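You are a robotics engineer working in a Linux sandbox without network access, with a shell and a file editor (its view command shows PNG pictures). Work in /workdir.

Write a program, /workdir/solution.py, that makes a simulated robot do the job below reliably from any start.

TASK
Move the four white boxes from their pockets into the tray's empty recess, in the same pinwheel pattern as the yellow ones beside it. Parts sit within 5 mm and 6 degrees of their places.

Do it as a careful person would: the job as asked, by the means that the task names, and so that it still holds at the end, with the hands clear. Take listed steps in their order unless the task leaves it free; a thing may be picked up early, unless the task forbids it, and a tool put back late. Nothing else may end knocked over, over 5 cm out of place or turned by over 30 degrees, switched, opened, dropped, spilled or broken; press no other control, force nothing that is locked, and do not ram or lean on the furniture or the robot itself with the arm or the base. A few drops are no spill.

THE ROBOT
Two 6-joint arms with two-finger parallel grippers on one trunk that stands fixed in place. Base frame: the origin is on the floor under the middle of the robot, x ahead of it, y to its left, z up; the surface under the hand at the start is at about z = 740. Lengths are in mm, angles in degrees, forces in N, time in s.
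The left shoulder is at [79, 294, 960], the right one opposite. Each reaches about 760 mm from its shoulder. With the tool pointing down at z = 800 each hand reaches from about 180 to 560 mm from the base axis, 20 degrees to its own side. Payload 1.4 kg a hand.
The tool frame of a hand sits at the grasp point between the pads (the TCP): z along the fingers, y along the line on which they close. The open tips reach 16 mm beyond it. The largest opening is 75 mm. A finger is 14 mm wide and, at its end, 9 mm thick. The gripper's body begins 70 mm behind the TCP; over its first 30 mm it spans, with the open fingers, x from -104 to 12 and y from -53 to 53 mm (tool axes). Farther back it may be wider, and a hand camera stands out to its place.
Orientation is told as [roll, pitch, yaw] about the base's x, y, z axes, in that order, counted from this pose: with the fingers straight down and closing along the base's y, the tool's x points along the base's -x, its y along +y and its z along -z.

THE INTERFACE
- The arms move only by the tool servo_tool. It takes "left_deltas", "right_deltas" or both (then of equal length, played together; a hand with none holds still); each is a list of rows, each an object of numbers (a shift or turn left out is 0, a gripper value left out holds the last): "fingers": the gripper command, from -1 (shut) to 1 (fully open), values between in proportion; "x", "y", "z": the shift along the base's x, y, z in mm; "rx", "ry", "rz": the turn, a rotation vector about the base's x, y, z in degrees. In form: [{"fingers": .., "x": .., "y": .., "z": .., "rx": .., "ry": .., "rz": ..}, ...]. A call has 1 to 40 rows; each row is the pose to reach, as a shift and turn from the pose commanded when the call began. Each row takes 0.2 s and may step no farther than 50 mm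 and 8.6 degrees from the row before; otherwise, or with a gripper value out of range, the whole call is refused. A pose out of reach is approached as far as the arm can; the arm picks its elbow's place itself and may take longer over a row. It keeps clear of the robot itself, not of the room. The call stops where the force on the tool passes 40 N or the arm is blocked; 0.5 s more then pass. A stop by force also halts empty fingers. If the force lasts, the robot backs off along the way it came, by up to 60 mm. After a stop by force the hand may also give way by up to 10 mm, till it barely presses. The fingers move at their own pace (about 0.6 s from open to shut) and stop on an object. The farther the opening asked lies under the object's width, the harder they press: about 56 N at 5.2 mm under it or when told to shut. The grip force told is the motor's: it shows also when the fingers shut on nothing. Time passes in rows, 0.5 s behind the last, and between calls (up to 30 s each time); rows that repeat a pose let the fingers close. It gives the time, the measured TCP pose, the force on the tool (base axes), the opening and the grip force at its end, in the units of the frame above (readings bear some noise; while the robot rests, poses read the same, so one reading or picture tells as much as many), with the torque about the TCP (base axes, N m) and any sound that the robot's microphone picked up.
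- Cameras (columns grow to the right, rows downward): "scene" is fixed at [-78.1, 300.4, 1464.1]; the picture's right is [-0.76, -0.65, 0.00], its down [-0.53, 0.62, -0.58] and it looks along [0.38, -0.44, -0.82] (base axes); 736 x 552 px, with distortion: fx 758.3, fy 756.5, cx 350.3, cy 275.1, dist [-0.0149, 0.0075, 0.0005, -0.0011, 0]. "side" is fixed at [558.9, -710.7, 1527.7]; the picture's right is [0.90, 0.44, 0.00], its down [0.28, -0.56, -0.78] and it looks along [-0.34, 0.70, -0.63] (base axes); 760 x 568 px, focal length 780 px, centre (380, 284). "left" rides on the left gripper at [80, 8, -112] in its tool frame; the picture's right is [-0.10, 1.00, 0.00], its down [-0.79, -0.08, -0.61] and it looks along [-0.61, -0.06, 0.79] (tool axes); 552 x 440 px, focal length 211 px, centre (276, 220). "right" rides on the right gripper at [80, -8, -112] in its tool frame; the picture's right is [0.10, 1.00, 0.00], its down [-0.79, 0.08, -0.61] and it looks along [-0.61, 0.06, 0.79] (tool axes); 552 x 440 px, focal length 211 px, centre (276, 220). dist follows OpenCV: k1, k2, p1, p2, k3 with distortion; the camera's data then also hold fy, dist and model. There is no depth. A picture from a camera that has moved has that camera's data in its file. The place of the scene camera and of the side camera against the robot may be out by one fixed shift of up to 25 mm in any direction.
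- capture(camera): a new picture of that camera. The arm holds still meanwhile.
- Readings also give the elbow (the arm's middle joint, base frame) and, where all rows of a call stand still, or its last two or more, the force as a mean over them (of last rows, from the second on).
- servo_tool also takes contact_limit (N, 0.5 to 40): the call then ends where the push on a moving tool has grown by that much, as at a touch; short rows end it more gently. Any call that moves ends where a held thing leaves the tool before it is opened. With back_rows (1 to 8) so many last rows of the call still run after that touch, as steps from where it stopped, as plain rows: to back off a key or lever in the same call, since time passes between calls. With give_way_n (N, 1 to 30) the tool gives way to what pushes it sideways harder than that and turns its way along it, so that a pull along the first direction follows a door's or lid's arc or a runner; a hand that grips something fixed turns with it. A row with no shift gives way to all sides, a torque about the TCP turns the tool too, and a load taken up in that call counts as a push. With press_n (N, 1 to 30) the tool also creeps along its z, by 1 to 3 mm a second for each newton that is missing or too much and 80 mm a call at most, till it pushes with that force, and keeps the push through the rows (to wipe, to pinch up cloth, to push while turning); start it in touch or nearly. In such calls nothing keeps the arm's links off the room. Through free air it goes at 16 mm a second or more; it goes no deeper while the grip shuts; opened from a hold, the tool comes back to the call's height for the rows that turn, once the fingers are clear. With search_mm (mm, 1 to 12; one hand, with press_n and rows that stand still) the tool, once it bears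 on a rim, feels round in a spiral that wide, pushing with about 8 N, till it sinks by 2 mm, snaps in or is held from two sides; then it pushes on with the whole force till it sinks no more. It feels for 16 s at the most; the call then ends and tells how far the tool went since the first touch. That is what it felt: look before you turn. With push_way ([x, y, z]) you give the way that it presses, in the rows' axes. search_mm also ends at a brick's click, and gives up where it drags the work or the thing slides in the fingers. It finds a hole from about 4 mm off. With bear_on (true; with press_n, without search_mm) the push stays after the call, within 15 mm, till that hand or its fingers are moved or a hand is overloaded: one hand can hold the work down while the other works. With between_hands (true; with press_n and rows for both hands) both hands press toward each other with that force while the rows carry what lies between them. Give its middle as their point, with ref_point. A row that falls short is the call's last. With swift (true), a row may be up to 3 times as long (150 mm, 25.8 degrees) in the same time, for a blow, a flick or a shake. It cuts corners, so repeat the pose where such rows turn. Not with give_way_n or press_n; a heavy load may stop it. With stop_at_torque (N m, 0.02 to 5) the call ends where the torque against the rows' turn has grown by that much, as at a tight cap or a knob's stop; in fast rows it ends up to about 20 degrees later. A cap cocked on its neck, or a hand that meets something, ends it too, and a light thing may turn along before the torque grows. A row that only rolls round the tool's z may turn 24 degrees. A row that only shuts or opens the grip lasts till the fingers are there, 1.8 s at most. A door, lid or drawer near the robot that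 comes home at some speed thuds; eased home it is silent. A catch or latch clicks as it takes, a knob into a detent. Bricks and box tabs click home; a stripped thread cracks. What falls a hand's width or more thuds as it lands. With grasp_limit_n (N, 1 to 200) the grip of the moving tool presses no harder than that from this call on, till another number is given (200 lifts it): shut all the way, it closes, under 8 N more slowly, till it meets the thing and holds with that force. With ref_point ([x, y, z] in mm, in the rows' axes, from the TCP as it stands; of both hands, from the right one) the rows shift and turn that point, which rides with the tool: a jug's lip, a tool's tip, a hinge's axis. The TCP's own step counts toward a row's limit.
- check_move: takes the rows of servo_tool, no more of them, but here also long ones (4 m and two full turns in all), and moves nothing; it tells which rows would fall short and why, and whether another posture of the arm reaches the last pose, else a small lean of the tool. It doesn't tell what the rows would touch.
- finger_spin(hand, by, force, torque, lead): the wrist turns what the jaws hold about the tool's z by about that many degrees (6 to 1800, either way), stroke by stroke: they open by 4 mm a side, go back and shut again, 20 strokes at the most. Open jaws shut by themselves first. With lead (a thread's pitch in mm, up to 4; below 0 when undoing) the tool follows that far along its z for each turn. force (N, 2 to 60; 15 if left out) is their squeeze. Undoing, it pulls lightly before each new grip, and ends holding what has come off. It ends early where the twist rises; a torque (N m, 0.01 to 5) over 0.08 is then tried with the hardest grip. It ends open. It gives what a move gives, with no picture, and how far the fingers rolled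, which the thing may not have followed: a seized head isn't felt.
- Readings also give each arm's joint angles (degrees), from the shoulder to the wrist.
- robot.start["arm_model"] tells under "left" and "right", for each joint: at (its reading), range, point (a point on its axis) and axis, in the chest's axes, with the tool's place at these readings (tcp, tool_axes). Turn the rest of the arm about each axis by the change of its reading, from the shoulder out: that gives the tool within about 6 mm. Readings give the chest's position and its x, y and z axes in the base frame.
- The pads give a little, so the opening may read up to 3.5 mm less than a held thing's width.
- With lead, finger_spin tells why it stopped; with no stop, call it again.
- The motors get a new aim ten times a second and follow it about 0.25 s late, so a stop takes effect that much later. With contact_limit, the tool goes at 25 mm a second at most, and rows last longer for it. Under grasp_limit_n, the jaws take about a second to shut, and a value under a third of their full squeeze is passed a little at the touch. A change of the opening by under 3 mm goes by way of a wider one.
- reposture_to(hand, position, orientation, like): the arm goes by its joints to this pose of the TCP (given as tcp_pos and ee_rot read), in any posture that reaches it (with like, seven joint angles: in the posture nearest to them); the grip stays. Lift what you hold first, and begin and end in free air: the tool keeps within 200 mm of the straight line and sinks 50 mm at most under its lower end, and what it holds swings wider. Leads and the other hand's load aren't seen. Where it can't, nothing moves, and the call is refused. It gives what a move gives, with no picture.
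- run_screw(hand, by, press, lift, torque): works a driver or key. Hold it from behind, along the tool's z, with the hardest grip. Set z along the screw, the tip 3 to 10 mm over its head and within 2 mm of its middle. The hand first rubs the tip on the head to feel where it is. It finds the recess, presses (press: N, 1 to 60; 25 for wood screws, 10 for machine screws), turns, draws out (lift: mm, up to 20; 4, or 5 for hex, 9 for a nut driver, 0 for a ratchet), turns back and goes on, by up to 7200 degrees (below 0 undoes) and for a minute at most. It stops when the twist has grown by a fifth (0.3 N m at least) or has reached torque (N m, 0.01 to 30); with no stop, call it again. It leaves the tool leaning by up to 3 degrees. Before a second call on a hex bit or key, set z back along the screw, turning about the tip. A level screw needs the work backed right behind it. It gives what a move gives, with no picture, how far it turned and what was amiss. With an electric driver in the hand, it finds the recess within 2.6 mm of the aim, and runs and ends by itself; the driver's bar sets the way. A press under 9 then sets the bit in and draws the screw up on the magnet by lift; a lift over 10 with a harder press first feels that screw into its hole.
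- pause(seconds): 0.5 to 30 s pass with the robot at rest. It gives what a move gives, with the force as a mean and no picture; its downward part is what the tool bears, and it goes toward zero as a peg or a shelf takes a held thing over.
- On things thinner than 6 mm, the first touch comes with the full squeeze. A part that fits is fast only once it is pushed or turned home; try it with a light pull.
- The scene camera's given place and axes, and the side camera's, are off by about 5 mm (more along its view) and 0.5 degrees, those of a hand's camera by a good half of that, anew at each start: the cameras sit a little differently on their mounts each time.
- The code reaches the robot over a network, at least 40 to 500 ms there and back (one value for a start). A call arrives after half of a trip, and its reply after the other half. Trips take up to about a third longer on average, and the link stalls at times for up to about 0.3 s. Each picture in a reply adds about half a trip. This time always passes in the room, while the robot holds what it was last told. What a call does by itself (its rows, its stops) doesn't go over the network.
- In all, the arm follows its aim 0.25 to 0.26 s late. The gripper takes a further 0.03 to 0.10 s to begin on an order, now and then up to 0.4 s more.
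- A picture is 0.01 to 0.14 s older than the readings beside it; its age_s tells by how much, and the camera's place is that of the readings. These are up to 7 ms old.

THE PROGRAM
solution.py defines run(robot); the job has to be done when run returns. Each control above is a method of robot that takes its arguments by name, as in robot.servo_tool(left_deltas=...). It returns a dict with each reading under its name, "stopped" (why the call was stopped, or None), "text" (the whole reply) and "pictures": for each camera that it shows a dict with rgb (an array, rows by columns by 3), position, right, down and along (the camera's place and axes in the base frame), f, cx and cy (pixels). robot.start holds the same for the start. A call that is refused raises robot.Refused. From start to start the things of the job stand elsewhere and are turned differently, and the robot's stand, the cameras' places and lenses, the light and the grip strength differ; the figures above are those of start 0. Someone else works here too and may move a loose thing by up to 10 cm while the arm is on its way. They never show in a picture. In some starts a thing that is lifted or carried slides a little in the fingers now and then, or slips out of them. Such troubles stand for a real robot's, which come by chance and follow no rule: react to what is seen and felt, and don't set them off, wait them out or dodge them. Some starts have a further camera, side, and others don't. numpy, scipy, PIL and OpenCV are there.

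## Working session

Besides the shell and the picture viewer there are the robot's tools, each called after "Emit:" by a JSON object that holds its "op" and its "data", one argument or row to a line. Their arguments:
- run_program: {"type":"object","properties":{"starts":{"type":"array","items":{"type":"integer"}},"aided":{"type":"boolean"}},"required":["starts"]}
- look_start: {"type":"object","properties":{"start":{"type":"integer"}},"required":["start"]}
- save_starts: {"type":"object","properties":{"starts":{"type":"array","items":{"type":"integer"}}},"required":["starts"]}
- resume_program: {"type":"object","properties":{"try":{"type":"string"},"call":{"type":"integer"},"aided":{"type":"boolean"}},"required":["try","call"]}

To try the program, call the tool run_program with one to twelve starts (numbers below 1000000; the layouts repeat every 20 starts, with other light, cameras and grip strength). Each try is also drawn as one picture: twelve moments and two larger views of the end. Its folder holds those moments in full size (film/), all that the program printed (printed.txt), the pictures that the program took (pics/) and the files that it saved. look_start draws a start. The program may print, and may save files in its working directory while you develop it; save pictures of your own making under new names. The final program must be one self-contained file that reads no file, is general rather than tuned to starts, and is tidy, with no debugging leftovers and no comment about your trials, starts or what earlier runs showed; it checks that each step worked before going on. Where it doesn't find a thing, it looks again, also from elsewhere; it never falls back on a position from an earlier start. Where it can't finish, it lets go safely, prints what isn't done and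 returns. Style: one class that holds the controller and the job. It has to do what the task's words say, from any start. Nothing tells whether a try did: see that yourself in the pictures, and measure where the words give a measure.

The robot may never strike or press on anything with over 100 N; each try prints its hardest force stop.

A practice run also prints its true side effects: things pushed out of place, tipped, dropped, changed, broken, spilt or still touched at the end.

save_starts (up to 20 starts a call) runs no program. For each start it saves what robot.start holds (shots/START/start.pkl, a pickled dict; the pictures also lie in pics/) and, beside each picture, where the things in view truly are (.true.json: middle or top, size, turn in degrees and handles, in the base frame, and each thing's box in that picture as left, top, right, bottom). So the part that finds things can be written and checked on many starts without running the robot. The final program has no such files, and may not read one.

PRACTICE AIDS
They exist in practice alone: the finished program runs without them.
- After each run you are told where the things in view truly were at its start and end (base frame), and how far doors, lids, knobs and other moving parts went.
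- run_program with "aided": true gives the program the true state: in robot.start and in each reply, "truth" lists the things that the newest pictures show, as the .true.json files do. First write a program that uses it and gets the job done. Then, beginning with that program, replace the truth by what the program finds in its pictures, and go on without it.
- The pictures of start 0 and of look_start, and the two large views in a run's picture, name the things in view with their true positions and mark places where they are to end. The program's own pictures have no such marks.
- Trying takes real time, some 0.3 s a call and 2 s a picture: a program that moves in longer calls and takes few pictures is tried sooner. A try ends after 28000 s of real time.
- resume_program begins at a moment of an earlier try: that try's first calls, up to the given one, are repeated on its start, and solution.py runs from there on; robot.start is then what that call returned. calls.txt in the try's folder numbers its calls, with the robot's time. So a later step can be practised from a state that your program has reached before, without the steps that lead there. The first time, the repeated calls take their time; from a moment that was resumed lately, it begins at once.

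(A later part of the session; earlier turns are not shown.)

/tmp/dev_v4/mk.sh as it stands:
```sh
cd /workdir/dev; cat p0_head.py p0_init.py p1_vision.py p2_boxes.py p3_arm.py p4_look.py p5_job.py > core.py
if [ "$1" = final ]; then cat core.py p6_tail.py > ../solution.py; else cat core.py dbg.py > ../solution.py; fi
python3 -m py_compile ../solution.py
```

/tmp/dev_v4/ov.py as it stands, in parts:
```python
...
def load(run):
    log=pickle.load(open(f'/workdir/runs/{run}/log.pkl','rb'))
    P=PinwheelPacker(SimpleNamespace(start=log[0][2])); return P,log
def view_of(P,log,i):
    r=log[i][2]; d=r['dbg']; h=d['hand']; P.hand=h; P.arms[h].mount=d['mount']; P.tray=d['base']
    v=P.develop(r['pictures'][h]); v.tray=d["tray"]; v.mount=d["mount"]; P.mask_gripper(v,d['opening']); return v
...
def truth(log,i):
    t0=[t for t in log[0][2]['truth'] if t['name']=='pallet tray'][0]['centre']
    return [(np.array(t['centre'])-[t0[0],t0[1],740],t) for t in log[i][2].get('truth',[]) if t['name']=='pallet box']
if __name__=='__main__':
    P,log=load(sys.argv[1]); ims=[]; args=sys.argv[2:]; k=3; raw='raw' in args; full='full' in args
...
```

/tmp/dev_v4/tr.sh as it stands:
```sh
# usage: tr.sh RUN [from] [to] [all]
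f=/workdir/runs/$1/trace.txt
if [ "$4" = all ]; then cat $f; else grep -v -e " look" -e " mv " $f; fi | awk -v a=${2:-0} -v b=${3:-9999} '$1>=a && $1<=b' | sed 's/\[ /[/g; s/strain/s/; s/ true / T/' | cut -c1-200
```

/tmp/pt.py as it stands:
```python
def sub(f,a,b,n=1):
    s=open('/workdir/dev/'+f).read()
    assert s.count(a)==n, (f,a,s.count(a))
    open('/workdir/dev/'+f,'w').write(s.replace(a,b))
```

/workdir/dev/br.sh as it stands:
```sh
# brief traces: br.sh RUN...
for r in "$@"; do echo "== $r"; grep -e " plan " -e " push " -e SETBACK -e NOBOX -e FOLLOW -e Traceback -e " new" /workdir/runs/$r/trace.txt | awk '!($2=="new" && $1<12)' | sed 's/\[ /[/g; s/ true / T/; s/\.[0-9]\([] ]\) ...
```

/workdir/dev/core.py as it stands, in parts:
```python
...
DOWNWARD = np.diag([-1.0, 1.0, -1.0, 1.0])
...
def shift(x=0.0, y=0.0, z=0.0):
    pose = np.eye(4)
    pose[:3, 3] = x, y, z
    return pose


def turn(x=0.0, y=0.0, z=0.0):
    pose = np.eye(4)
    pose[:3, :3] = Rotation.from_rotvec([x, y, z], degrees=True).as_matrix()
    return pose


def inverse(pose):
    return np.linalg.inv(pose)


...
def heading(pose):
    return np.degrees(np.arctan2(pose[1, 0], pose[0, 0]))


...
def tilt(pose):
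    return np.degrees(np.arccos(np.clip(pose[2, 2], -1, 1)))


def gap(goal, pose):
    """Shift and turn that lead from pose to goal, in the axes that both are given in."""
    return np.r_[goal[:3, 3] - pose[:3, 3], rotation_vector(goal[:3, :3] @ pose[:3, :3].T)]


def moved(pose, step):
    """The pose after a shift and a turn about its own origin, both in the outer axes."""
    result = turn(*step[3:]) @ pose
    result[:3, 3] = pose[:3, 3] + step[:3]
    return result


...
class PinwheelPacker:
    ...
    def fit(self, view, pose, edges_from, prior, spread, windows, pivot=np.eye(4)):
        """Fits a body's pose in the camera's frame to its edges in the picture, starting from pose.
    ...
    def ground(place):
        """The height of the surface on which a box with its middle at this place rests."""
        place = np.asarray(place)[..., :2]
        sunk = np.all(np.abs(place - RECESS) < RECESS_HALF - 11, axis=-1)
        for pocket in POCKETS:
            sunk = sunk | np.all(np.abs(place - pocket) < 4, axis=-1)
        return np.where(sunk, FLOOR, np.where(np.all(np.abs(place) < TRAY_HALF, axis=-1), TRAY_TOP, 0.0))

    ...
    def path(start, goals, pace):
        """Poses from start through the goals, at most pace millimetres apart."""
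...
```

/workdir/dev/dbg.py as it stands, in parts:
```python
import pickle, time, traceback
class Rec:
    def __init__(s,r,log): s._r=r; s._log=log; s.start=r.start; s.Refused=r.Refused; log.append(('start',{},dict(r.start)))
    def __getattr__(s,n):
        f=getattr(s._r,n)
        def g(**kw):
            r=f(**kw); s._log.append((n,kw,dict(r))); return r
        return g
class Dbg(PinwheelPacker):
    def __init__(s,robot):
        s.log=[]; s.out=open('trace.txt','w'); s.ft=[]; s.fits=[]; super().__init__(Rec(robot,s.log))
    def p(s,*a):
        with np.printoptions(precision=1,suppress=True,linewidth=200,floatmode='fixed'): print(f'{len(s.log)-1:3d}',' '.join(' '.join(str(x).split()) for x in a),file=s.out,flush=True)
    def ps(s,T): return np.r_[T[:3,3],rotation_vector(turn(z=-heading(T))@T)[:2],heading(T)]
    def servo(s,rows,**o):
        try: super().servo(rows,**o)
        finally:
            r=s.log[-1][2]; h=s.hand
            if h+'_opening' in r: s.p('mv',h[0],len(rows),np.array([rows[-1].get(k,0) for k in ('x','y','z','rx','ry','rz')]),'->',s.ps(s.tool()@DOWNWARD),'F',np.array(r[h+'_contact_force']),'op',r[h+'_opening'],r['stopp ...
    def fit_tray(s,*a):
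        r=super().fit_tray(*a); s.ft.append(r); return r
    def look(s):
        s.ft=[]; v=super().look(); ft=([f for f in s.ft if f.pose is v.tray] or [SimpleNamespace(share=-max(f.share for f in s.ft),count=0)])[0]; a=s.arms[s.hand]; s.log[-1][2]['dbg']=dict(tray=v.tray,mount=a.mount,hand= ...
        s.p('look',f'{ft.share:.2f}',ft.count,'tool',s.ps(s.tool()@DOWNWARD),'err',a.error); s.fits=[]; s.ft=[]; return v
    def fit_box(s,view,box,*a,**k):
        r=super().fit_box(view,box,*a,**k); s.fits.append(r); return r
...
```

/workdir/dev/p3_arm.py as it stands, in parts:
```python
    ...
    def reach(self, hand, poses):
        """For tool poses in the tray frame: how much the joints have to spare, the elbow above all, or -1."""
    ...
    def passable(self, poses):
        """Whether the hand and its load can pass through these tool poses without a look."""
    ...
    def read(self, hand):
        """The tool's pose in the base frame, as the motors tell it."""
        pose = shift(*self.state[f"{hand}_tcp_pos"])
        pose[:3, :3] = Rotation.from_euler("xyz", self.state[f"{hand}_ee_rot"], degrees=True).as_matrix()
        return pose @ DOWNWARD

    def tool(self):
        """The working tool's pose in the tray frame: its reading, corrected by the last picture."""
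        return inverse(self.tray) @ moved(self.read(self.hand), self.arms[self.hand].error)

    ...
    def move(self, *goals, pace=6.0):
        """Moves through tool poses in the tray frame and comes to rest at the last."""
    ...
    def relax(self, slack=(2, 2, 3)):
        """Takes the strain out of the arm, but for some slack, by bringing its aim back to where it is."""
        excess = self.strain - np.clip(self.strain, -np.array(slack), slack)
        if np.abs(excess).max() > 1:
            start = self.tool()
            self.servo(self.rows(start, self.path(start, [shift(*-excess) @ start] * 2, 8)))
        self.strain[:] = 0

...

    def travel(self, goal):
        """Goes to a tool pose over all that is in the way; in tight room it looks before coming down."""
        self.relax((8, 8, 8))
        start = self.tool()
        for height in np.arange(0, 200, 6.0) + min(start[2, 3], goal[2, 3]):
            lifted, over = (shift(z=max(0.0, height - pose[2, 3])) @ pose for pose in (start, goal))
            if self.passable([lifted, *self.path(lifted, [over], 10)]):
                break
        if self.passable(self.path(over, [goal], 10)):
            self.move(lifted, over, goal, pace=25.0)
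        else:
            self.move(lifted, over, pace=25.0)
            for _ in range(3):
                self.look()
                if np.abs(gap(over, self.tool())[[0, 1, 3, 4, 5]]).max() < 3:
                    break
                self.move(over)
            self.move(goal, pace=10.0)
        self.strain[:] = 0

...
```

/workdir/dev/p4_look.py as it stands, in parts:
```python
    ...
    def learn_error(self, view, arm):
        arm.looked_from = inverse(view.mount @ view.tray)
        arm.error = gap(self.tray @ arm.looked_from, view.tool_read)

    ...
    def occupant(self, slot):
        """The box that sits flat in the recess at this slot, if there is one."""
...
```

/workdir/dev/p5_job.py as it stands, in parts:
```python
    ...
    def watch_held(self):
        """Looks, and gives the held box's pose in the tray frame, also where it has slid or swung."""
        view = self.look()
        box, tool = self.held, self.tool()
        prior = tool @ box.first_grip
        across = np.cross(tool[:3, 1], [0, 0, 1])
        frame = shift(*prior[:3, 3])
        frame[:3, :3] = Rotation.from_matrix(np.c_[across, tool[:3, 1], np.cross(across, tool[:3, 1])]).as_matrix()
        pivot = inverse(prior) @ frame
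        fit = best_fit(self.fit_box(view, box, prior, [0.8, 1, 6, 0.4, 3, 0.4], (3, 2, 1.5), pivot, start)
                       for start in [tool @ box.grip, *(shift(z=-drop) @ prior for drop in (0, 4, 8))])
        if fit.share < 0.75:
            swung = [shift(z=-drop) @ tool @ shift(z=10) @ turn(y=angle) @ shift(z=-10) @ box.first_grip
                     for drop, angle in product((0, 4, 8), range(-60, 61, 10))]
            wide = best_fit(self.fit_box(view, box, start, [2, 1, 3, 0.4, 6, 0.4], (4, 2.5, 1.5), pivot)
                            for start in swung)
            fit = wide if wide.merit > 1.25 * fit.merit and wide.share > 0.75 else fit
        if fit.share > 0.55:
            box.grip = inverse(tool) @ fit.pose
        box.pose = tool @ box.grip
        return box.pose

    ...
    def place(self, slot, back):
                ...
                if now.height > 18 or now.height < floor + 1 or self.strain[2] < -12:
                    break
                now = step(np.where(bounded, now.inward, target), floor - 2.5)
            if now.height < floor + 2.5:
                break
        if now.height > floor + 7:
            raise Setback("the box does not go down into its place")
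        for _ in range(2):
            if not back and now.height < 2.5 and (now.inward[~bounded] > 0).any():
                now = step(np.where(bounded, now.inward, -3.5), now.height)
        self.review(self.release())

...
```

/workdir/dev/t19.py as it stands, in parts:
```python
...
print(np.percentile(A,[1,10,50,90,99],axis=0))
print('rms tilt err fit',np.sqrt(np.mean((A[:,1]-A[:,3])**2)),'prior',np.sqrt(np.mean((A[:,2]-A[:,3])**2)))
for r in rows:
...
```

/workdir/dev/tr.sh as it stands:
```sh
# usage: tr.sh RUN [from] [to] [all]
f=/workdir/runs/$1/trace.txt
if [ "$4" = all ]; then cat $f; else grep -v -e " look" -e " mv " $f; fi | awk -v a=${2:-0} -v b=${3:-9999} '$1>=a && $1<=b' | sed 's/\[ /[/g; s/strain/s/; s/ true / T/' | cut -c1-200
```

```bash
cd /workdir/dev; python3 - <<'EOF'
from ov import *
import os
from collections import Counter
P,log=load('018_start126')
r=log[135][2]; print(r['text'][470:]); print(r['stopped'], [k for k in r if k not in log[134][2]])
C=Counter()
for run in sorted(os.listdir('../runs')):
    if run[:3] not in ('017','018'): continue
    log=pickle.load(open(f'/workdir/runs/{run}/log.pkl','rb'))
    for i,(n,kw,r) in enumerate(log):
        if n=='servo_tool':
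            rows=kw.get('left_deltas') or kw.get('right_deltas')
            for line in r['text'].split('\n'):
                if not line.startswith(('left_','right_','clock','chest')): 
                    C[''.join(c for c in line if not c.isdigit())[:120]]+=1
                    if 'row' in line: print(run,i,len(rows),line[:200])
print(C.most_common(20))
EOF
```

```text
: 54.9
right_joint angles: [23.5, 72.2, 0.0, 22.5, 88.7, 91.4, -50.4]
right_elbow: [307.3, -193.7, 1041.2]
right hand out of reach, approached as far as the arm can: row 6 (row 6: joint 4 at its end (1 is at the shoulder); short by 4.0 mm and 6.0 degrees)
right joints allow a turn about the tool's z of: [0.0, -60.0]
chest position: [0.1, 0.1, 960.0]
chest axes: [[1.0, 0.0, 0.0], [0.0, 1.0, 0.0], [0.0, 0.0, 1.0]]
None ['right hand out of reach, approached as far as the arm can']
017_start11 15 18 stopped in row 17 (left hand): the held thing left the tool; the commanded pose is now the measured one
018_start126 135 32 right hand out of reach, approached as far as the arm can: row 6 (row 6: joint 4 at its end (1 is at the shoulder); short by 4.0 mm and 6.0 degrees)
018_start126 204 32 right hand out of reach, approached as far as the arm can: row 6 (row 6: joint 4 at its end (1 is at the shoulder); short by 3.0 mm and 6.0 degrees)
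018_start14 17 18 stopped in row 8 (right hand): the held thing left the tool; the commanded pose is now the measured one
[("right joints allow a turn about the tool's z of: [., -.]", 1280), ("left joints allow a turn about the tool's z of: [., -.]", 509), ('right hand out of reach, approached as far as the arm can: row  (row : joint  at its end ( is at the shoulder); short by', 2), ('stopped in row  (left hand): the held thing left the tool; the commanded pose is now the measured one', 1), ('stopped in row  (right hand): the held thing left the tool; the commanded pose is now the measured one', 1)]
```

```bash
cd /workdir/dev; python3 - <<'EOF'
from ov import *
import os
for run in sorted(os.listdir('../runs')):
    if run[:3] not in ('005','008','009','010','017','018'): continue
    f=f'/workdir/runs/{run}/log.pkl'
    if not os.path.exists(f): continue
    log=pickle.load(open(f,'rb'))
    T0=log[0][2]['truth']; t0=[t for t in T0 if t['name']=='pallet tray'][0]['centre']; seen=set(); first=None
    for i,(n,kw,r) in enumerate(log):
        for t in r.get('truth') or []:
            c=np.array(t['centre']); d=min([np.linalg.norm(c-np.array(u['centre'])) for u in T0 if u['name']==t['name']]+[999])
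            odd = d>4 and (t['name']!='pallet box' or (c[2]<753))
            key=(t['name'],tuple((c/8).round()))
            if odd and key not in seen and d<900: seen.add(key); print(run,i,t['name'],c,round(d))
EOF
```

```text
005_start0 55 pallet box [342. -95. 751.] 46
005_start0 134 pallet box [340. -93. 751.] 43
008_start1 128 pallet tray [354.  11. 767.] 23
008_start1 130 pallet tray [319.  18. 767.] 59
008_start1 140 pallet tray [285.  49. 767.] 100
```

```bash
cd /workdir/dev; sh tr.sh 005_start0 36 58 all | grep -v look | sed 's/\.[0-9]\([] ]\)/\1/g; s/ -0/ 0/g' | cut -c1-170; grep -l "not where it was" ../runs/*/trace.txt
```

```text
 36 box [-72 -1 18 0 0 0] 0.93 41 T[-72 0 19] -90 0
 37 mv l 5 [0 0 20 0 0 0] -> [-76 5 47 0 -14 -89] F [0 0 -1] op 54  t 87.5
 37 PLACE
 38 mv l 9 [117 -35 24 -1 0 0] -> [42 -26 73 0 -15 -90] F [-1 0 -1] op 54  t 90.2
 39 held [40 -39 54 -1 0 0] 0.87 66 T[39 -36 57] -91 1
 39 SLID [-2 0 6 0 -1 0]
 40 mv l 3 [3 8 -6 0 0 0] -> [46 -24 70 0 -15 -90] F [-0 0 0] op 54  t 96.0
 41 held [46 -33 50 0 0 0] 0.85 64 T[45 -30 53] -90 0
 42 mv l 2 [-2 2 -2 0 0 0] -> [43 -21 66 0 -14 -90] F [-0 0 0] op 54  t 97.9
 43 held [43 -29 47 0 0 0] 0.89 67 T[43 -26 49] -90 1
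 44 mv l 5 [-0 -1 -18 0 0 0] -> [44 -22 50 0 -13 -89] F [0 0 0] op 54  t 100.4
 45 held [45 -28 30 0 0 0] 0.91 68 T[44 -25 33] -89 2
 46 mv l 3 [-1 -9 0 0 0 0] -> [41 -27 46 0 -13 -90] F [1 0 0] op 54  t 102.4
 47 held [41 -34 27 0 0 0] 0.89 67 T[40 -31 29] -90 2
 48 mv l 2 [1 -3 0 0 0 0] -> [43 -30 46 0 -14 -90] F [0 0 0] op 54  t 104.4
 49 held [43 -38 26 0 0 0] 0.83 63 T[42 -35 29] -90 1
 50 mv l 3 [-0 0 -10 0 0 0] -> [45 -31 38 0 -14 -90] F [0 0 0] op 54  t 106.5
 51 held [45 -39 18 0 0 0] 0.85 35 T[45 -37 22] -90 1
 51 RELEASE
 52 mv l 3 [0 0 0 0 0 0] -> [45 -31 38 0 -14 -90] F [0 0 0] op 72  t 108.8
 53 mv l 7 [0 0 32 0 0 0] -> [43 -31 64 0 -14 -90] F [-0 0 0] op 72  t 111.1
 54 box [44 -37 17 0 0 0] 1.00 68 T[44 -36 18] -90 0
 54 SURVEY
 54 PLAN
 54 plan left box [-81 -198 11 0 0 154] slot [83 -50 18 0 0 -90] grip [-0 -4 15 0 -15 90] 56 0 1.5s
 54 PICK
 55 mv l 12 [-130 -158 0 0 0 -25] -> [-77 -198 72 1 -16 -115] F [0 0 0] op 72  t 116.7
 56 NOBOX [-81 -198 11 0 0 154] 0.13 11 T[-35 -205 11] -116 0
 56 SETBACK the box is not where it was
 56 SURVEY
 57 mv l 21 [0 -5 100 15 9 114] -> [-82 -198 165 2 1 -1] F [-0 1 0] op 72  t 123.3
 58 mv l 3 [0 0 0 0 0 0] -> [-82 -198 165 2 1 -1] F [-0 0 0] op 72  t 124.8
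../runs/005_start0/trace.txt
../runs/005_start9/trace.txt
../runs/008_start2/trace.txt
../runs/010_start102/trace.txt
../runs/010_start109/trace.txt
```

```bash
cd /workdir/dev; cp -r /workdir/dev /tmp/dev_v5; cat > /tmp/patch5.py <<'EOF'
import sys; sys.path.insert(0,'/tmp')
from pt import sub
sub('p3_arm.py','''    def travel(self, goal):
        """Goes to a tool pose over all that is in the way; in tight room it looks before coming down."""
        self.relax((8, 8, 8))
        start = self.tool()
        for height in np.arange(0, 200, 6.0) + min(start[2, 3], goal[2, 3]):
            lifted, over = (shift(z=max(0.0, height - pose[2, 3])) @ pose for pose in (start, goal))
            if self.passable([lifted, *self.path(lifted, [over], 10)]):
                break
        if self.passable(self.path(over, [goal], 10)):
            self.move(lifted, over, goal, pace=25.0)
        else:
            self.move(lifted, over, pace=25.0)
''','''    def crossing(self, start, goal):
        """The two tool poses, raised so far that the way between them leads over everything."""
        for height in np.arange(0, 200, 6.0) + min(start[2, 3], goal[2, 3]):
            lifted, over = (shift(z=max(0.0, height - pose[2, 3])) @ pose for pose in (start, goal))
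            if self.passable([lifted, *self.path(lifted, [over], 10)]):
                break
        return [lifted, over]

    def route(self, start, goal):
        """The corners of a way from start to over goal; where the arm would be stretched, it bends toward the robot."""
        def stretched(way):
            return np.mean(self.reach(self.hand, self.path(start, way, 25)) < 0)

        direct = self.crossing(start, goal)
        if stretched(direct) < 0.25:
            return direct
        first, last = (inverse(self.tray) @ shift(x=-70) @ self.tray @ pose for pose in direct)
        bent = self.crossing(start, first) + self.crossing(first, last) + self.crossing(last, goal)
        return bent if stretched(bent) < 0.5 * stretched(direct) else direct

    def travel(self, goal):
        """Goes to a tool pose over all that is in the way; in tight room it looks before coming down."""
        self.relax((8, 8, 8))
        *way, over = self.route(self.tool(), goal)
        if self.passable(self.path(over, [goal], 10)):
            self.move(*way, over, goal, pace=25.0)
        else:
            self.move(*way, over, pace=25.0)
''')
sub('p5_job.py','[0.8, 1, 6, 0.4, 3, 0.4], (3, 2, 1.5), pivot, start)','[0.8, 1, 6, 0.4, 1.2, 0.4], (3, 2, 1.5), pivot, start)')
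sub('p5_job.py','fit = wide if wide.merit > 1.25 * fit.merit and wide.share > 0.75 else fit','fit = wide if wide.merit > max(1.5 * fit.merit, 35) and wide.share > 0.8 else fit')
sub('p5_job.py','''(now.inward[~bounded] > 0).any():
''','''(now.inward[~bounded] > 0).any():
                self.relax((4, 4, 4))
''')
EOF
python3 /tmp/patch5.py && sh mk.sh; cat > t20.py <<'EOF'
"""replays watch_held on logged frames"""
from ov import *
import os
from multiprocessing import Pool
def job(run):
    P,log=load(run); rows=[]; last=None
    for i,(n,kw,r) in enumerate(log):
        d=r.get('dbg')
        if not d or d['anchor'] is None or not r.get('fits') or not r['fits'][-1][2]: continue
        v=view_of(P,log,i); tool=inverse(d['mount']@d['tray']); P.boxes=[SimpleNamespace(pose=p,half=h) for p,h,_ in d['boxes']]
        b=P.held=P.boxes[[x[2] for x in d['boxes']].index(True)]; b.first_grip=d['anchor']
        b.grip=last[1] if last and np.allclose(last[0],d['anchor']) else d['anchor']
        P.look=lambda: v; P.tool=lambda: tool
        pose=P.watch_held(); last=d['anchor'],b.grip; prior=tool@d['anchor']; T=truth(log,i)
        if not T: continue
        w,t=min(T,key=lambda w:np.linalg.norm(w[0]-pose[:3,3]))
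        if np.linalg.norm(w-pose[:3,3])>20: continue
        g=gap(pose,prior); rows.append((run,i,np.linalg.norm(g[3:]),tilt(pose),tilt(prior),t['tilt'],g[2],pose[2,3]-w[2],prior[2,3]-w[2],np.linalg.norm((pose[:3,3]-w)[:2]),np.linalg.norm((prior[:3,3]-w)[:2])))
    return rows
if __name__=='__main__':
    rows=sum(Pool(2).map(job,[r for r in sorted(os.listdir('../runs')) if r[:3] in sys.argv[1:]],1),[])
    A=np.array([r[2:] for r in rows]); print(len(A),'swing tiltfit tiltprior true dz zerr zerrprior xy xyprior')
    print(np.percentile(A,[1,10,50,90,99],axis=0))
    print('rms tilt err fit',np.sqrt(np.mean((A[:,1]-A[:,3])**2)),'prior',np.sqrt(np.mean((A[:,2]-A[:,3])**2)),'z',A[:,5].std(),A[:,6].std())
    for r in rows:
        if r[2]>4.5 or abs(r[7])>3.2: print(r[0],r[1],np.array(r[2:]).round(1).tolist())
EOF
export OMP_NUM_THREADS=1 OPENBLAS_NUM_THREADS=1; time python3 t20.py 009 017 018 | cut -c1-200 | head -50
python3 - <<'EOF'
from ov import *
import time
P,log=load('018_start126'); d=log[133][2]['dbg']; P.tray=d['base']; P.hand='right'; P.state.update(log[134][2]); P.boxes=[SimpleNamespace(pose=p,half=h) for p,h,_ in d['boxes']]
b=P.held=min(P.boxes,key=lambda b:np.linalg.norm(b.pose[:2,3]-[-17,-107])); tool=inverse(d['mount']@d['tray']); b.grip=inverse(tool)@b.pose
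v=view_of(P,log,133); v.tool_read=v.read@inverse(P.arms['right'].read_mount); P.learn_error(v,P.arms['right'])
s=P.tool(); g=moved(s,np.array([48,24,23,0,0,-179.])); t=time.time(); w=P.route(s,g); print(time.time()-t)
for p in w: print(p[:3,3],heading(p@DOWNWARD))
print(P.reach('right',P.path(s,w,25)).round()); print(P.reach('right',P.path(s,P.crossing(s,g),25)).round())
EOF
```

```text
806 swing tiltfit tiltprior true dz zerr zerrprior xy xyprior
[[ 0.03  0.08  0.07  0.   -4.06 -2.95 -1.99  0.12  0.21]
 [ 0.1   0.24  0.27  0.   -2.7  -1.49 -1.11  0.5   0.54]
 [ 0.41  0.83  0.93  1.   -0.07 -0.12 -0.11  1.3   1.55]
 [ 1.13  2.56  2.48  3.    1.15  1.    1.89  2.86  3.02]
 [ 2.22  6.38  6.35  6.    2.07  1.99  5.15  3.74  3.88]]
rms tilt err fit 1.1237419251000849 prior 1.1129423239912217 z 1.0645024136119474 1.3714980180613283
017_start102 68 [0.3, 3.5, 3.2, 0.0, -0.3, 5.4, 5.7, 2.1, 2.6]
017_start102 70 [0.3, 3.3, 3.0, 0.0, -0.3, 5.2, 5.5, 2.6, 3.2]
017_start102 167 [9.3, 8.4, 1.3, 1.0, -0.7, -0.9, -0.2, 0.3, 1.8]
017_start107 18 [0.6, 4.3, 4.1, 4.0, -6.0, -5.4, 0.6, 3.6, 3.5]
017_start107 32 [0.3, 2.4, 2.2, 1.0, -4.1, -3.7, 0.3, 3.7, 3.8]
017_start107 34 [0.0, 3.1, 3.1, 2.0, -3.9, -3.4, 0.5, 3.4, 3.4]
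017_start107 36 [0.3, 3.3, 3.1, 2.0, -4.0, -3.5, 0.5, 3.5, 3.4]
017_start12 55 [1.5, 3.2, 1.8, 1.0, -4.6, -5.5, -1.0, 2.9, 3.1]
018_start126 110 [0.4, 0.5, 0.3, 2.0, -5.2, -5.5, -0.3, 2.0, 2.1]
0.793633222579956
[ -18.91 -107.39   73.44] 89.21872607603726
[ -88.91 -107.59   79.44] 89.21872607603726
[ -88.91 -107.59   79.44] 89.21872607603726
[-40.91 -83.59  79.44] -89.78127392396276
[-40.91 -83.59  79.44] -89.78127392396276
[ 29.09 -83.39  72.44] -89.78127392396276
[11. 24. 34. 42. 42. 39. 36. 32. 29. 26. 23. 21. 18. 16. 14. 13. 12. 12. 12. 12. 13. 14. 16. 18. 20. 23. 25. 27. 30. 32. 35. 32. 19. 19. 20. 17.  0.]
[12. 10.  3. -1. -1. -1. -1. -1. -1. -1. -1. -1. -1. -1. -1. -1. -1. -1. -1. -1. -1. -1. -1. -1. -1. -1. -1. -1. -1. -1.]
real	1m24.038s
user	2m40.179s
sys	0m2.159s
```

```bash
cd /workdir/runs; grep -H "slipped" */trace.txt | awk '{print $1,$2}' | uniq | tr '\n' ';'; cd ../dev; python3 - <<'EOF'
s=open('dbg.py').read()
s=s.replace('''    def servo(s,rows,**o):
        try: super().servo(rows,**o)
''','''    def servo(s,rows,**o):
        if FAULT=='drop' and s.held is not None and s.faults<2 and s.held.pose[2,3]>30 and 'x' in rows[0] and s.rng.random()<s.chance(rows):
            s.faults+=1; k=s.rng.integers(len(rows)*2//3,len(rows)); s.p('INJECT drop',k,len(rows))
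            rows=rows[:min(k+1,30)]; rows=rows+[dict(rows[-1],fingers=float(2*(s.held.width+14)/75-1))]*3+[dict(rows[-1],fingers=-1.0)]*4
        if FAULT=='tray' and s.faults<2 and len(rows)>8 and s.boxes and s.rng.random()<0.15:
            s.faults+=1; d=s.rng.uniform(-60,60,2); a=s.rng.uniform(-12,12); s.p('INJECT tray',d,a)
            before=s.tray; s.tray=shift(*d)@s.tray@turn(z=a)
            for b in s.boxes:
                if not s.ground(b.pose[:3,3]): b.pose=inverse(s.tray)@before@b.pose
        try: super().servo(rows,**o)
''')
s=s.replace('''    def p(s,*a):''','''    def chance(s,rows):
        n=sum(s.occupant(x) is not None for x in s.slots)
        return (0,0.15,0.3,0.4)[n]*(1 if len(rows)>8 else 0.3)
    def p(s,*a):''')
s=s.replace("s.log=[]; ","s.log=[]; s.faults=0; s.rng=np.random.default_rng(int(robot.start['pictures']['scene']['rgb'].sum())); ")
s=s.replace("class Rec:","FAULT=None\nclass Rec:")
open('dbg.py','w').write(s)
EOF
sed -i 's/-e FOLLOW/-e FOLLOW -e INJECT/' br.sh; sed -i "s/^FAULT=.*/FAULT='drop'/" dbg.py; sh mk.sh
```

```text
005_start0/trace.txt:134 SETBACK;010_start107/trace.txt:247 SETBACK;010_start109/trace.txt: 17;017_start11/trace.txt: 15;018_start129/trace.txt: 15;018_start14/trace.txt: 17;
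```

Emit:
{"op": "run_program", "data": {
  "starts": [140,141,143,144,146,147],
  "aided": true
}}

```text
start 140: the program ran to its end; ended at 343 s after 174 calls; force stops 0; side effects: none; picture: runs/019_start140/film.png
truly, at the start (base frame, mm): pallet box middle [305.0, 162.0, 758.0], turned -90.0 degrees; pallet box middle [305.0, 110.0, 758.0], turned -90.0 degrees; pallet box middle [305.0, 58.0, 758.0], turned -90.0 degrees; pallet box middle [297.0, -88.0, 751.0], turned -116.0 degrees; steel roller middle [305.0, -158.0, 757.0], turned -90.0 degrees; steel roller middle [305.0, -206.0, 757.0], turned -90.0 degrees; pallet box middle [418.0, 203.0, 758.0], turned 90.0 degrees; pallet box middle [403.0, 160.0, 758.0], turned -180.0 degrees; steel roller middle [429.0, -158.0, 757.0], turned -90.0 degrees; pallet box middle [461.0, 188.0, 758.0], turned 0.0 degrees; pallet box middle [446.0, 146.0, 758.0], turned -90.0 degrees; pallet tray middle [377.0, 110.0, 767.0], turned -90.0 degrees; brake roller middle [305.0, -254.0, 757.0], turned -90.0 degrees; steel roller middle [429.0, -206.0, 757.0], turned -90.0 degrees; steel roller middle [305.0, -302.0, 757.0], turned -90.0 degrees; brake roller middle [429.0, -254.0, 757.0], turned -90.0 degrees
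truly, at the end (base frame, mm): pallet box middle [462.0, 62.0, 758.0], turned 0.0 degrees; pallet box middle [405.0, 30.0, 758.0], turned 0.0 degrees; pallet box middle [420.0, 74.0, 758.0], turned -90.0 degrees; pallet box middle [447.0, 19.0, 758.0], turned -89.0 degrees; steel roller middle [305.0, -302.0, 757.0], turned -90.0 degrees; brake roller middle [305.0, -254.0, 757.0], turned -90.0 degrees; steel roller middle [305.0, -206.0, 757.0], turned -90.0 degrees; brake roller middle [429.0, -254.0, 757.0], turned -90.0 degrees; steel roller middle [305.0, -158.0, 757.0], turned -90.0 degrees; pallet box middle [418.0, 203.0, 758.0], turned 90.0 degrees; steel roller middle [429.0, -206.0, 757.0], turned -90.0 degrees; pallet box middle [403.0, 160.0, 758.0], turned -180.0 degrees; steel roller middle [429.0, -158.0, 757.0], turned -90.0 degrees; pallet box middle [461.0, 188.0, 758.0], turned 0.0 degrees; pallet box middle [446.0, 146.0, 758.0], turned -90.0 degrees; pallet tray middle [377.0, 110.0, 767.0], turned -90.0 degrees
Setback: the box slipped out of the fingers
Done: the four white boxes sit in the recess.

start 141: the program ran to its end; ended at 531 s after 277 calls; force stops 0; side effects: none; picture: runs/019_start141/film.png
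truly, at the start (base frame, mm): pallet box middle [305.0, 62.0, 758.0], turned -90.0 degrees; pallet box middle [305.0, 10.0, 758.0], turned -90.0 degrees; pallet box middle [305.0, -42.0, 758.0], turned -90.0 degrees; pallet box middle [261.0, -181.0, 751.0], turned 63.0 degrees; pallet box middle [403.0, 60.0, 758.0], turned -180.0 degrees; steel roller middle [305.0, -258.0, 757.0], turned -90.0 degrees; pallet box middle [418.0, 103.0, 758.0], turned 90.0 degrees; steel roller middle [429.0, -258.0, 757.0], turned -90.0 degrees; pallet tray middle [377.0, 10.0, 767.0], turned -90.0 degrees; steel roller middle [305.0, -306.0, 757.0], turned -90.0 degrees; pallet box middle [446.0, 45.0, 758.0], turned -90.0 degrees; pallet box middle [461.0, 88.0, 758.0], turned 0.0 degrees; steel roller middle [429.0, -306.0, 757.0], turned -90.0 degrees; brake roller middle [305.0, -354.0, 757.0], turned -90.0 degrees; brake roller middle [429.0, -354.0, 757.0], turned -90.0 degrees; steel roller middle [305.0, -402.0, 757.0], turned -90.0 degrees
truly, at the end (base frame, mm): pallet box middle [402.0, -70.0, 758.0], turned 180.0 degrees; pallet box middle [462.0, -41.0, 758.0], turned 0.0 degrees; pallet box middle [444.0, -84.0, 758.0], turned -90.0 degrees; pallet box middle [419.0, -26.0, 758.0], turned -92.0 degrees; brake roller middle [305.0, -354.0, 757.0], turned -90.0 degrees; steel roller middle [305.0, -306.0, 757.0], turned -90.0 degrees; steel roller middle [305.0, -402.0, 757.0], turned -90.0 degrees; steel roller middle [305.0, -258.0, 757.0], turned -90.0 degrees; brake roller middle [429.0, -354.0, 757.0], turned -90.0 degrees; steel roller middle [429.0, -306.0, 757.0], turned -90.0 degrees; steel roller middle [429.0, -258.0, 757.0], turned -90.0 degrees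; pallet box middle [418.0, 103.0, 758.0], turned 90.0 degrees; pallet box middle [403.0, 60.0, 758.0], turned 180.0 degrees; pallet box middle [461.0, 88.0, 758.0], turned 0.0 degrees; pallet box middle [446.0, 45.0, 758.0], turned -90.0 degrees; pallet tray middle [377.0, 10.0, 767.0], turned -90.0 degrees
Setback: the box slipped out of the fingers
Setback: the box slipped out of the fingers
Done: the four white boxes sit in the recess.

start 143: the program ran to its end; ended at 1230 s after 630 calls; force stops 0; side effects: none; picture: runs/019_start143/film.png
truly, at the start (base frame, mm): pallet box middle [355.0, 62.0, 758.0], turned -90.0 degrees; pallet box middle [355.0, 10.0, 758.0], turned -90.0 degrees; pallet box middle [355.0, -42.0, 758.0], turned -90.0 degrees; pallet box middle [355.0, -94.0, 758.0], turned -90.0 degrees; steel roller middle [355.0, -258.0, 757.0], turned -90.0 degrees; pallet box middle [453.0, 60.0, 758.0], turned -180.0 degrees; pallet tray middle [427.0, 10.0, 767.0], turned -90.0 degrees; pallet box middle [468.0, 103.0, 758.0], turned 90.0 degrees; steel roller middle [355.0, -306.0, 757.0], turned -90.0 degrees; pallet box middle [496.0, 46.0, 758.0], turned -90.0 degrees; steel roller middle [479.0, -258.0, 757.0], turned -90.0 degrees; pallet box middle [511.0, 88.0, 758.0], turned 0.0 degrees; brake roller middle [355.0, -354.0, 757.0], turned -90.0 degrees; steel roller middle [479.0, -306.0, 757.0], turned -90.0 degrees; steel roller middle [355.0, -402.0, 757.0], turned -90.0 degrees; brake roller middle [479.0, -354.0, 757.0], turned -90.0 degrees
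truly, at the end (base frame, mm): pallet box middle [496.0, -83.0, 758.0], turned -90.0 degrees; pallet box middle [452.0, -69.0, 758.0], turned 0.0 degrees; pallet box middle [489.0, -28.0, 764.0], turned 90.0 degrees; pallet box middle [410.0, -54.0, 762.0], turned -180.0 degrees; brake roller middle [355.0, -354.0, 757.0], turned -90.0 degrees; steel roller middle [355.0, -306.0, 757.0], turned -90.0 degrees; steel roller middle [355.0, -402.0, 757.0], turned -90.0 degrees; steel roller middle [355.0, -258.0, 757.0], turned -90.0 degrees; brake roller middle [479.0, -354.0, 757.0], turned -90.0 degrees; steel roller middle [479.0, -306.0, 757.0], turned -90.0 degrees; steel roller middle [479.0, -258.0, 757.0], turned -90.0 degrees; pallet box middle [468.0, 103.0, 758.0], turned 90.0 degrees; pallet box middle [453.0, 60.0, 758.0], turned -180.0 degrees; pallet box middle [511.0, 89.0, 758.0], turned 0.0 degrees; pallet box middle [496.0, 46.0, 758.0], turned -90.0 degrees; pallet tray middle [427.0, 10.0, 767.0], turned -90.0 degrees
Setback: the box slipped out of the fingers
Setback: the box slipped out of the fingers
Setback: the fingers did not get down beside the box
Setback: the fingers did not close on the box
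Not done: 2 of the four places in the recess are not seen to be filled.

start 144: the program ran to its end; ended at 312 s after 179 calls; force stops 0; side effects: none; picture: runs/019_start144/film.png
truly, at the start (base frame, mm): pallet box middle [405.0, 12.0, 758.0], turned -90.0 degrees; pallet box middle [405.0, -40.0, 758.0], turned -90.0 degrees; pallet box middle [405.0, -92.0, 758.0], turned -90.0 degrees; pallet box middle [405.0, -144.0, 758.0], turned -90.0 degrees; steel roller middle [405.0, -308.0, 757.0], turned -90.0 degrees; steel roller middle [405.0, -356.0, 757.0], turned -90.0 degrees; steel roller middle [529.0, -308.0, 757.0], turned -90.0 degrees; brake roller middle [405.0, -404.0, 757.0], turned -90.0 degrees; steel roller middle [529.0, -356.0, 757.0], turned -90.0 degrees; steel roller middle [405.0, -452.0, 757.0], turned -90.0 degrees; pallet tray middle [477.0, -40.0, 767.0], turned -90.0 degrees; brake roller middle [529.0, -404.0, 757.0], turned -90.0 degrees; pallet box middle [503.0, 10.0, 758.0], turned -180.0 degrees; pallet box middle [518.0, 53.0, 758.0], turned 90.0 degrees; pallet box middle [546.0, -5.0, 758.0], turned -90.0 degrees; pallet box middle [561.0, 38.0, 758.0], turned 0.0 degrees
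truly, at the end (base frame, mm): pallet box middle [548.0, -131.0, 758.0], turned -90.0 degrees; pallet box middle [562.0, -88.0, 758.0], turned -180.0 degrees; pallet box middle [519.0, -77.0, 758.0], turned -89.0 degrees; pallet box middle [506.0, -120.0, 758.0], turned -180.0 degrees; steel roller middle [405.0, -356.0, 757.0], turned -90.0 degrees; steel roller middle [405.0, -308.0, 757.0], turned -90.0 degrees; brake roller middle [405.0, -404.0, 757.0], turned -90.0 degrees; steel roller middle [405.0, -452.0, 757.0], turned -90.0 degrees; steel roller middle [529.0, -356.0, 757.0], turned -90.0 degrees; steel roller middle [529.0, -308.0, 757.0], turned -90.0 degrees; brake roller middle [529.0, -404.0, 757.0], turned -90.0 degrees; pallet tray middle [477.0, -40.0, 767.0], turned -90.0 degrees; pallet box middle [518.0, 53.0, 758.0], turned 90.0 degrees
Done: the four white boxes sit in the recess.

start 146: the program ran to its end; ended at 407 s after 214 calls; force stops 0; side effects: none; picture: runs/019_start146/film.png
truly, at the start (base frame, mm): pallet box middle [455.0, 12.0, 758.0], turned -90.0 degrees; pallet box middle [455.0, -40.0, 758.0], turned -90.0 degrees; pallet box middle [455.0, -92.0, 758.0], turned -90.0 degrees; pallet box middle [384.0, -121.0, 751.0], turned 179.0 degrees; steel roller middle [455.0, -308.0, 757.0], turned -90.0 degrees; steel roller middle [455.0, -356.0, 757.0], turned -90.0 degrees; brake roller middle [455.0, -404.0, 757.0], turned -90.0 degrees; pallet box middle [568.0, 53.0, 758.0], turned 90.0 degrees; pallet box middle [553.0, 10.0, 758.0], turned -180.0 degrees; steel roller middle [579.0, -308.0, 757.0], turned -90.0 degrees; steel roller middle [455.0, -452.0, 757.0], turned -90.0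 degrees; pallet tray middle [527.0, -40.0, 767.0], turned -90.0 degrees; steel roller middle [579.0, -356.0, 757.0], turned -90.0 degrees; pallet box middle [611.0, 38.0, 758.0], turned 0.0 degrees; pallet box middle [596.0, -5.0, 758.0], turned -90.0 degrees; brake roller middle [579.0, -404.0, 757.0], turned -90.0 degrees
truly, at the end (base frame, mm): pallet box middle [612.0, -88.0, 758.0], turned 180.0 degrees; pallet box middle [570.0, -76.0, 758.0], turned -90.0 degrees; pallet box middle [596.0, -131.0, 758.0], turned -89.0 degrees; pallet box middle [552.0, -120.0, 758.0], turned 180.0 degrees; steel roller middle [455.0, -356.0, 757.0], turned -90.0 degrees; steel roller middle [455.0, -308.0, 757.0], turned -90.0 degrees; brake roller middle [455.0, -404.0, 757.0], turned -90.0 degrees; steel roller middle [455.0, -452.0, 757.0], turned -90.0 degrees; steel roller middle [579.0, -356.0, 757.0], turned -90.0 degrees; steel roller middle [579.0, -308.0, 757.0], turned -90.0 degrees; brake roller middle [579.0, -404.0, 757.0], turned -90.0 degrees
Setback: the fingers did not get down beside the box
Setback: the box has turned in the fingers
While getting clear: the box slipped out of the fingers
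Done: the four white boxes sit in the recess.

start 147: the program ran to its end; ended at 692 s after 335 calls; force stops 0; side effects: none; picture: runs/019_start147/film.png
truly, at the start (base frame, mm): pallet box middle [305.0, 12.0, 758.0], turned -90.0 degrees; pallet box middle [237.0, -35.0, 751.0], turned -4.0 degrees; pallet box middle [305.0, -92.0, 758.0], turned -90.0 degrees; pallet box middle [257.0, -243.0, 751.0], turned 60.0 degrees; steel roller middle [305.0, -308.0, 757.0], turned -90.0 degrees; steel roller middle [305.0, -356.0, 757.0], turned -90.0 degrees; brake roller middle [305.0, -404.0, 757.0], turned -90.0 degrees; pallet box middle [403.0, 10.0, 758.0], turned 180.0 degrees; steel roller middle [429.0, -308.0, 757.0], turned -90.0 degrees; pallet box middle [418.0, 53.0, 758.0], turned 90.0 degrees; pallet tray middle [377.0, -40.0, 767.0], turned -90.0 degrees; steel roller middle [429.0, -356.0, 757.0], turned -90.0 degrees; steel roller middle [305.0, -452.0, 757.0], turned -90.0 degrees; pallet box middle [446.0, -5.0, 758.0], turned -90.0 degrees; pallet box middle [461.0, 38.0, 758.0], turned 0.0 degrees; brake roller middle [429.0, -404.0, 757.0], turned -90.0 degrees
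truly, at the end (base frame, mm): pallet box middle [448.0, -134.0, 758.0], turned -90.0 degrees; pallet box middle [462.0, -91.0, 758.0], turned 180.0 degrees; pallet box middle [406.0, -119.0, 758.0], turned 178.0 degrees; pallet box middle [420.0, -77.0, 758.0], turned -90.0 degrees; steel roller middle [305.0, -356.0, 757.0], turned -90.0 degrees; brake roller middle [305.0, -404.0, 757.0], turned -90.0 degrees; steel roller middle [305.0, -308.0, 757.0], turned -90.0 degrees; steel roller middle [305.0, -452.0, 757.0], turned -90.0 degrees; steel roller middle [429.0, -356.0, 757.0], turned -90.0 degrees; brake roller middle [429.0, -404.0, 757.0], turned -90.0 degrees; steel roller middle [429.0, -308.0, 757.0], turned -90.0 degrees; pallet box middle [418.0, 53.0, 758.0], turned 90.0 degrees; pallet tray middle [377.0, -40.0, 767.0], turned -90.0 degrees; pallet box middle [461.0, 38.0, 758.0], turned 0.0 degrees; pallet box middle [403.0, 10.0, 758.0], turned 180.0 degrees
Setback: the box has turned in the fingers
While getting clear: the box slipped out of the fingers
Setback: the box slipped out of the fingers
Setback: the box slipped out of the fingers
Done: the four white boxes sit in the recess.
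```

```bash
cd /workdir/dev; sh br.sh 019_start143 | uniq | sed 's/plan //; s/back //' | head -70; sh br.sh 019_start146 019_start147 | uniq | sed 's/plan //; s/back //'
```

```text
== 019_start143
  3 right box [-70 0 18 0 0 1] slot [26 -78 18 0 0 90] grip [-2 0 16 0 -15 0] 28 0 0 1 9.7s
 37 right box [-70 52 18 1 -1 0] slot [69 -93 18 0 0 180] grip [2 0 16 0 -15 180] 28 0 0 1 7.3s
 52 INJECT drop 3 5
 53 SETBACK the box slipped out of the fingers
 58 new [69 -93 18 0 -1 0] 1.00 66 T[69 -93 18] -90 0
 58 right box [-70 -51 18 0 -1 0] slot [83 -50 18 0 0 -90] grip [3 0 16 0 -20 180] 28 0 0 1 4.4s
 69 INJECT drop 12 18
 70 SETBACK the box slipped out of the fingers
 78 new [61 -37 28 15 -5 66] 0.89 80 T[64 -38 24] 90 92
 78 right box [61 -37 28 15 -5 66] slot [83 -50 18 0 0 -90] grip [3 0 16 0 -20 180] 28 0 3 1 4.3s
 98 SETBACK the fingers did not get down beside the box
103 right box [62 -37 25 -1 5 -113] slot [83 -50 18 0 0 -90] grip [-9 0 16 0 -25 180] 28 0 5 1 4.7s
112 SETBACK the fingers did not close on the box
119 newSIDE [63 -37 23 -1 -5 66] 1.00 71 T[62 -38 24] 90 92
119 right box [-71 -104 18 -1 0 0] STAGE [-16 -65 23 0 0 90] grip [0 2 16 0 -15 -90] 56 None 4 16 18.1s
148 new [-19 -68 22 -1 0 89] 0.96 81 T[-19 -68 22] 180 0
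148 right box [-19 -68 22 -1 0 89] STAGE [-16 -65 23 0 0 90] grip [0 2 16 0 -15 -90] 56 None 4 16 9.0s
178 new [-16 -65 22 6 -1 90] 1.00 42 T[-16 -65 22] 180 0
178 right box [-16 -65 22 6 -1 90] STAGE [-16 -65 23 0 0 90] grip [0 2 16 0 -15 -90] 56 None 4 16 6.4s
210 new [-15 -64 23 -1 0 90] 0.95 80 T[-16 -64 22] -180 0
210 right box [-15 -64 23 -1 0 90] STAGE [-16 -65 23 0 0 90] grip [0 2 16 0 -15 -90] 56 None 4 16 7.7s
234 new [-16 -65 22 0 0 90] 1.00 43 T[-16 -65 22] 180 0
234 right box [-16 -65 22 0 0 90] STAGE [-16 -65 23 0 0 90] grip [0 2 16 0 -15 -90] 56 None 4 16 9.9s
261 new [-18 -65 23 -1 0 90] 0.93 78 T[-18 -66 22] -180 0
261 right box [-18 -65 23 -1 0 90] STAGE [-16 -65 23 0 0 90] grip [0 2 16 0 -15 -90] 56 None 4 16 9.3s
285 new [-17 -64 22 7 -2 91] 1.00 42 T[-17 -64 22] -180 0
285 right box [-17 -64 22 7 -2 91] STAGE [-16 -65 23 0 0 90] grip [0 2 16 0 -15 -90] 56 None 4 16 8.0s
312 new [-15 -65 22 0 0 90] 1.00 50 T[-15 -64 22] -180 0
312 right box [-15 -65 22 0 0 90] STAGE [-16 -65 23 0 0 90] grip [0 2 16 0 -15 -90] 56 None 4 16 9.4s
340 new [-18 -66 23 -1 0 90] 0.94 79 T[-18 -66 22] -180 0
340 right box [-18 -66 23 -1 0 90] STAGE [-16 -65 23 0 0 90] grip [0 2 16 0 -15 -90] 56 None 4 16 9.4s
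367 new [-17 -63 23 -1 0 89] 0.93 78 T[-17 -64 22] 180 0
367 right box [-17 -63 23 -1 0 89] STAGE [-16 -65 23 0 0 90] grip [0 2 16 0 -15 -90] 56 None 4 16 9.1s
391 new [-15 -65 22 0 0 89] 0.96 46 T[-15 -65 22] 180 0
391 right box [-15 -65 22 0 0 89] STAGE [-16 -65 23 0 0 90] grip [0 2 16 0 -15 -90] 56 None 4 16 9.4s
416 new [-15 -64 22 0 0 90] 1.00 43 T[-16 -64 22] 180 0
416 right box [-15 -64 22 0 0 90] STAGE [-16 -65 23 0 0 90] grip [0 2 16 0 -15 -90] 56 None 4 16 9.8s
439 new [-17 -65 22 7 -2 91] 1.00 42 T[-17 -65 22] -180 0
439 right box [-17 -65 22 7 -2 91] STAGE [-16 -65 23 0 0 90] grip [0 2 16 0 -15 -90] 56 None 4 16 6.8s
469 new [-15 -63 23 -1 0 90] 0.94 79 T[-16 -64 22] -179 0
469 right box [-15 -63 23 -1 0 90] STAGE [-16 -65 23 0 0 90] grip [0 2 16 0 -15 -90] 56 None 4 16 8.3s
493 new [-15 -65 22 5 -1 90] 1.00 51 T[-15 -66 22] 180 0
493 right box [-15 -65 22 5 -1 90] STAGE [-16 -65 23 0 0 90] grip [0 2 16 0 -15 -90] 56 None 4 16 7.6s
518 new [-15 -63 22 0 0 90] 1.00 46 T[-16 -63 22] -180 0
518 right box [-15 -63 22 0 0 90] STAGE [-16 -65 23 0 0 90] grip [0 2 16 0 -15 -90] 56 None 4 16 9.2s
541 new [-16 -64 22 6 -2 91] 1.00 43 T[-16 -65 22] 180 0
541 right box [-16 -64 22 6 -2 91] STAGE [-16 -65 23 0 0 90] grip [0 2 16 0 -15 -90] 56 None 4 16 7.8s
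571 new [-16 -65 23 -1 0 90] 0.92 77 T[-17 -65 22] -180 0
571 right box [-16 -65 23 -1 0 90] STAGE [-16 -65 23 0 0 90] grip [0 2 16 0 -15 -90] 56 None 4 16 8.1s
603 new [-15 -65 22 -1 0 89] 0.93 78 T[-16 -66 22] 180 0
603 right box [-15 -65 22 -1 0 89] STAGE [-16 -65 23 0 0 90] grip [0 2 16 0 -15 -90] 56 None 4 16 8.9s
== 019_start146
  3 right box [-71 53 18 3 -2 0] slot [83 -50 18 0 0 -90] grip [-0 -6 16 0 -35 90] 56 0 1 9 8.4s
 35 right box [-142 -81 12 -1 0 89] slot [26 -78 18 0 0 90] grip [0 3 16 0 -20 -90] 56 0 0 9 5.4s
 67 right box [-70 -51 18 0 -1 0] slot [19 -35 23 0 0 0] grip [-0 -7 15 0 -40 90] 56 21 3 5 3.3s
 82 SETBACK the fingers did not get down beside the box
 86 right box [-72 -51 18 0 -1 -1] slot [69 -93 18 0 0 180] grip [18 0 16 0 -25 180] 28 0 5 3 3.5s
121 right box [-71 0 18 0 -1 0] slot [19 -35 23 0 0 0] grip [-0 -6 16 0 -35 90] 56 21 3 0 2.0s
143 SETBACK the box has turned in the fingers
145 INJECT drop 4 5
146 SETBACK the box slipped out of the fingers
151 new [-3 21 23 -2 0 107] 0.97 72 T[-3 22 22] -163 0
151 right box [-3 21 23 -2 0 107] slot [19 -35 23 0 0 0] grip [-0 -7 15 0 -40 90] 56 21 6 0 1.5s
178 INJECT drop 1 2
191 push right axis 0 box [20 -36 21 0 3 -1] way [-11 -3 24 0 -15 90] 0.4
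== 019_start147
  3 right box [-71 53 18 0 0 0] slot [26 -78 18 0 0 90] grip [0 2 16 0 -15 -90] 56 0 0 5 8.7s
 44 right box [-140 5 11 0 0 86] slot [40 -35 18 0 0 0] grip [0 1 16 0 5 90] 56 0 3 1 5.8s
 90 right box [-119 -204 11 0 0 150] slot [83 -50 18 0 0 -90] grip [-0 -1 16 0 -10 90] 56 0 0 1 3.7s
116 SETBACK the box has turned in the fingers
120 INJECT drop 4 5
121 SETBACK the box slipped out of the fingers
127 NOBOX [26 -80 17 0 0 90] 0.41 30 T[44 -77 18] 160 0
127 NOBOX [43 -37 17 0 0 -2] 0.29 25 T[31 -13 22] 140 0
129 new [44 -76 17 0 0 69] 0.97 78 T[44 -77 18] 160 0
129 new [30 -13 22 0 0 50] 0.85 79 T[31 -13 22] 140 0
133 new [-69 -115 23 0 0 176] 0.97 73 T[-68 -116 22] -95 180
133 right box [44 -76 17 0 0 69] slot [69 -93 18 0 0 180] grip [0 2 16 0 -15 -90] 56 0 0 1 10.0s
172 right box [31 -12 22 0 0 50] slot [83 -50 18 0 0 -90] grip [2 0 16 0 -15 180] 28 0 0 1 4.4s
214 right box [-71 -51 17 0 0 0] slot [26 -78 18 0 0 90] grip [0 2 16 0 -15 -90] 56 0 0 1 3.2s
230 SETBACK the box slipped out of the fingers
235 new [22 -68 19 6 0 88] 0.96 81 T[23 -68 20] 178 8
235 right box [22 -68 19 6 0 88] slot [26 -78 18 0 0 90] grip [0 7 15 0 -40 -90] 56 0 1 1 3.0s
270 right box [-69 -115 23 0 0 176] slot [19 -35 23 0 0 0] grip [-0 -2 16 0 -15 90] 56 21 1 0 1.2s
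286 INJECT drop 2 3
287 SETBACK the box slipped out of the fingers
292 new [19 -31 22 0 0 0] 0.91 85 T[20 -31 22] -90 180
292 push right axis 1 box [19 -31 22 0 0 0] way [-11 -3 24 0 -15 90] 0.0
316 NOBOX [43 -36 18 0 0 -2] 0.58 29 T[26 -36 21] -93 175
316 new [27 -35 18 0 0 177] 0.89 75 T[26 -36 21] -93 175
316 push right axis 0 box [27 -35 18 0 0 177] way [-11 -3 24 0 -15 90] 0.0
```

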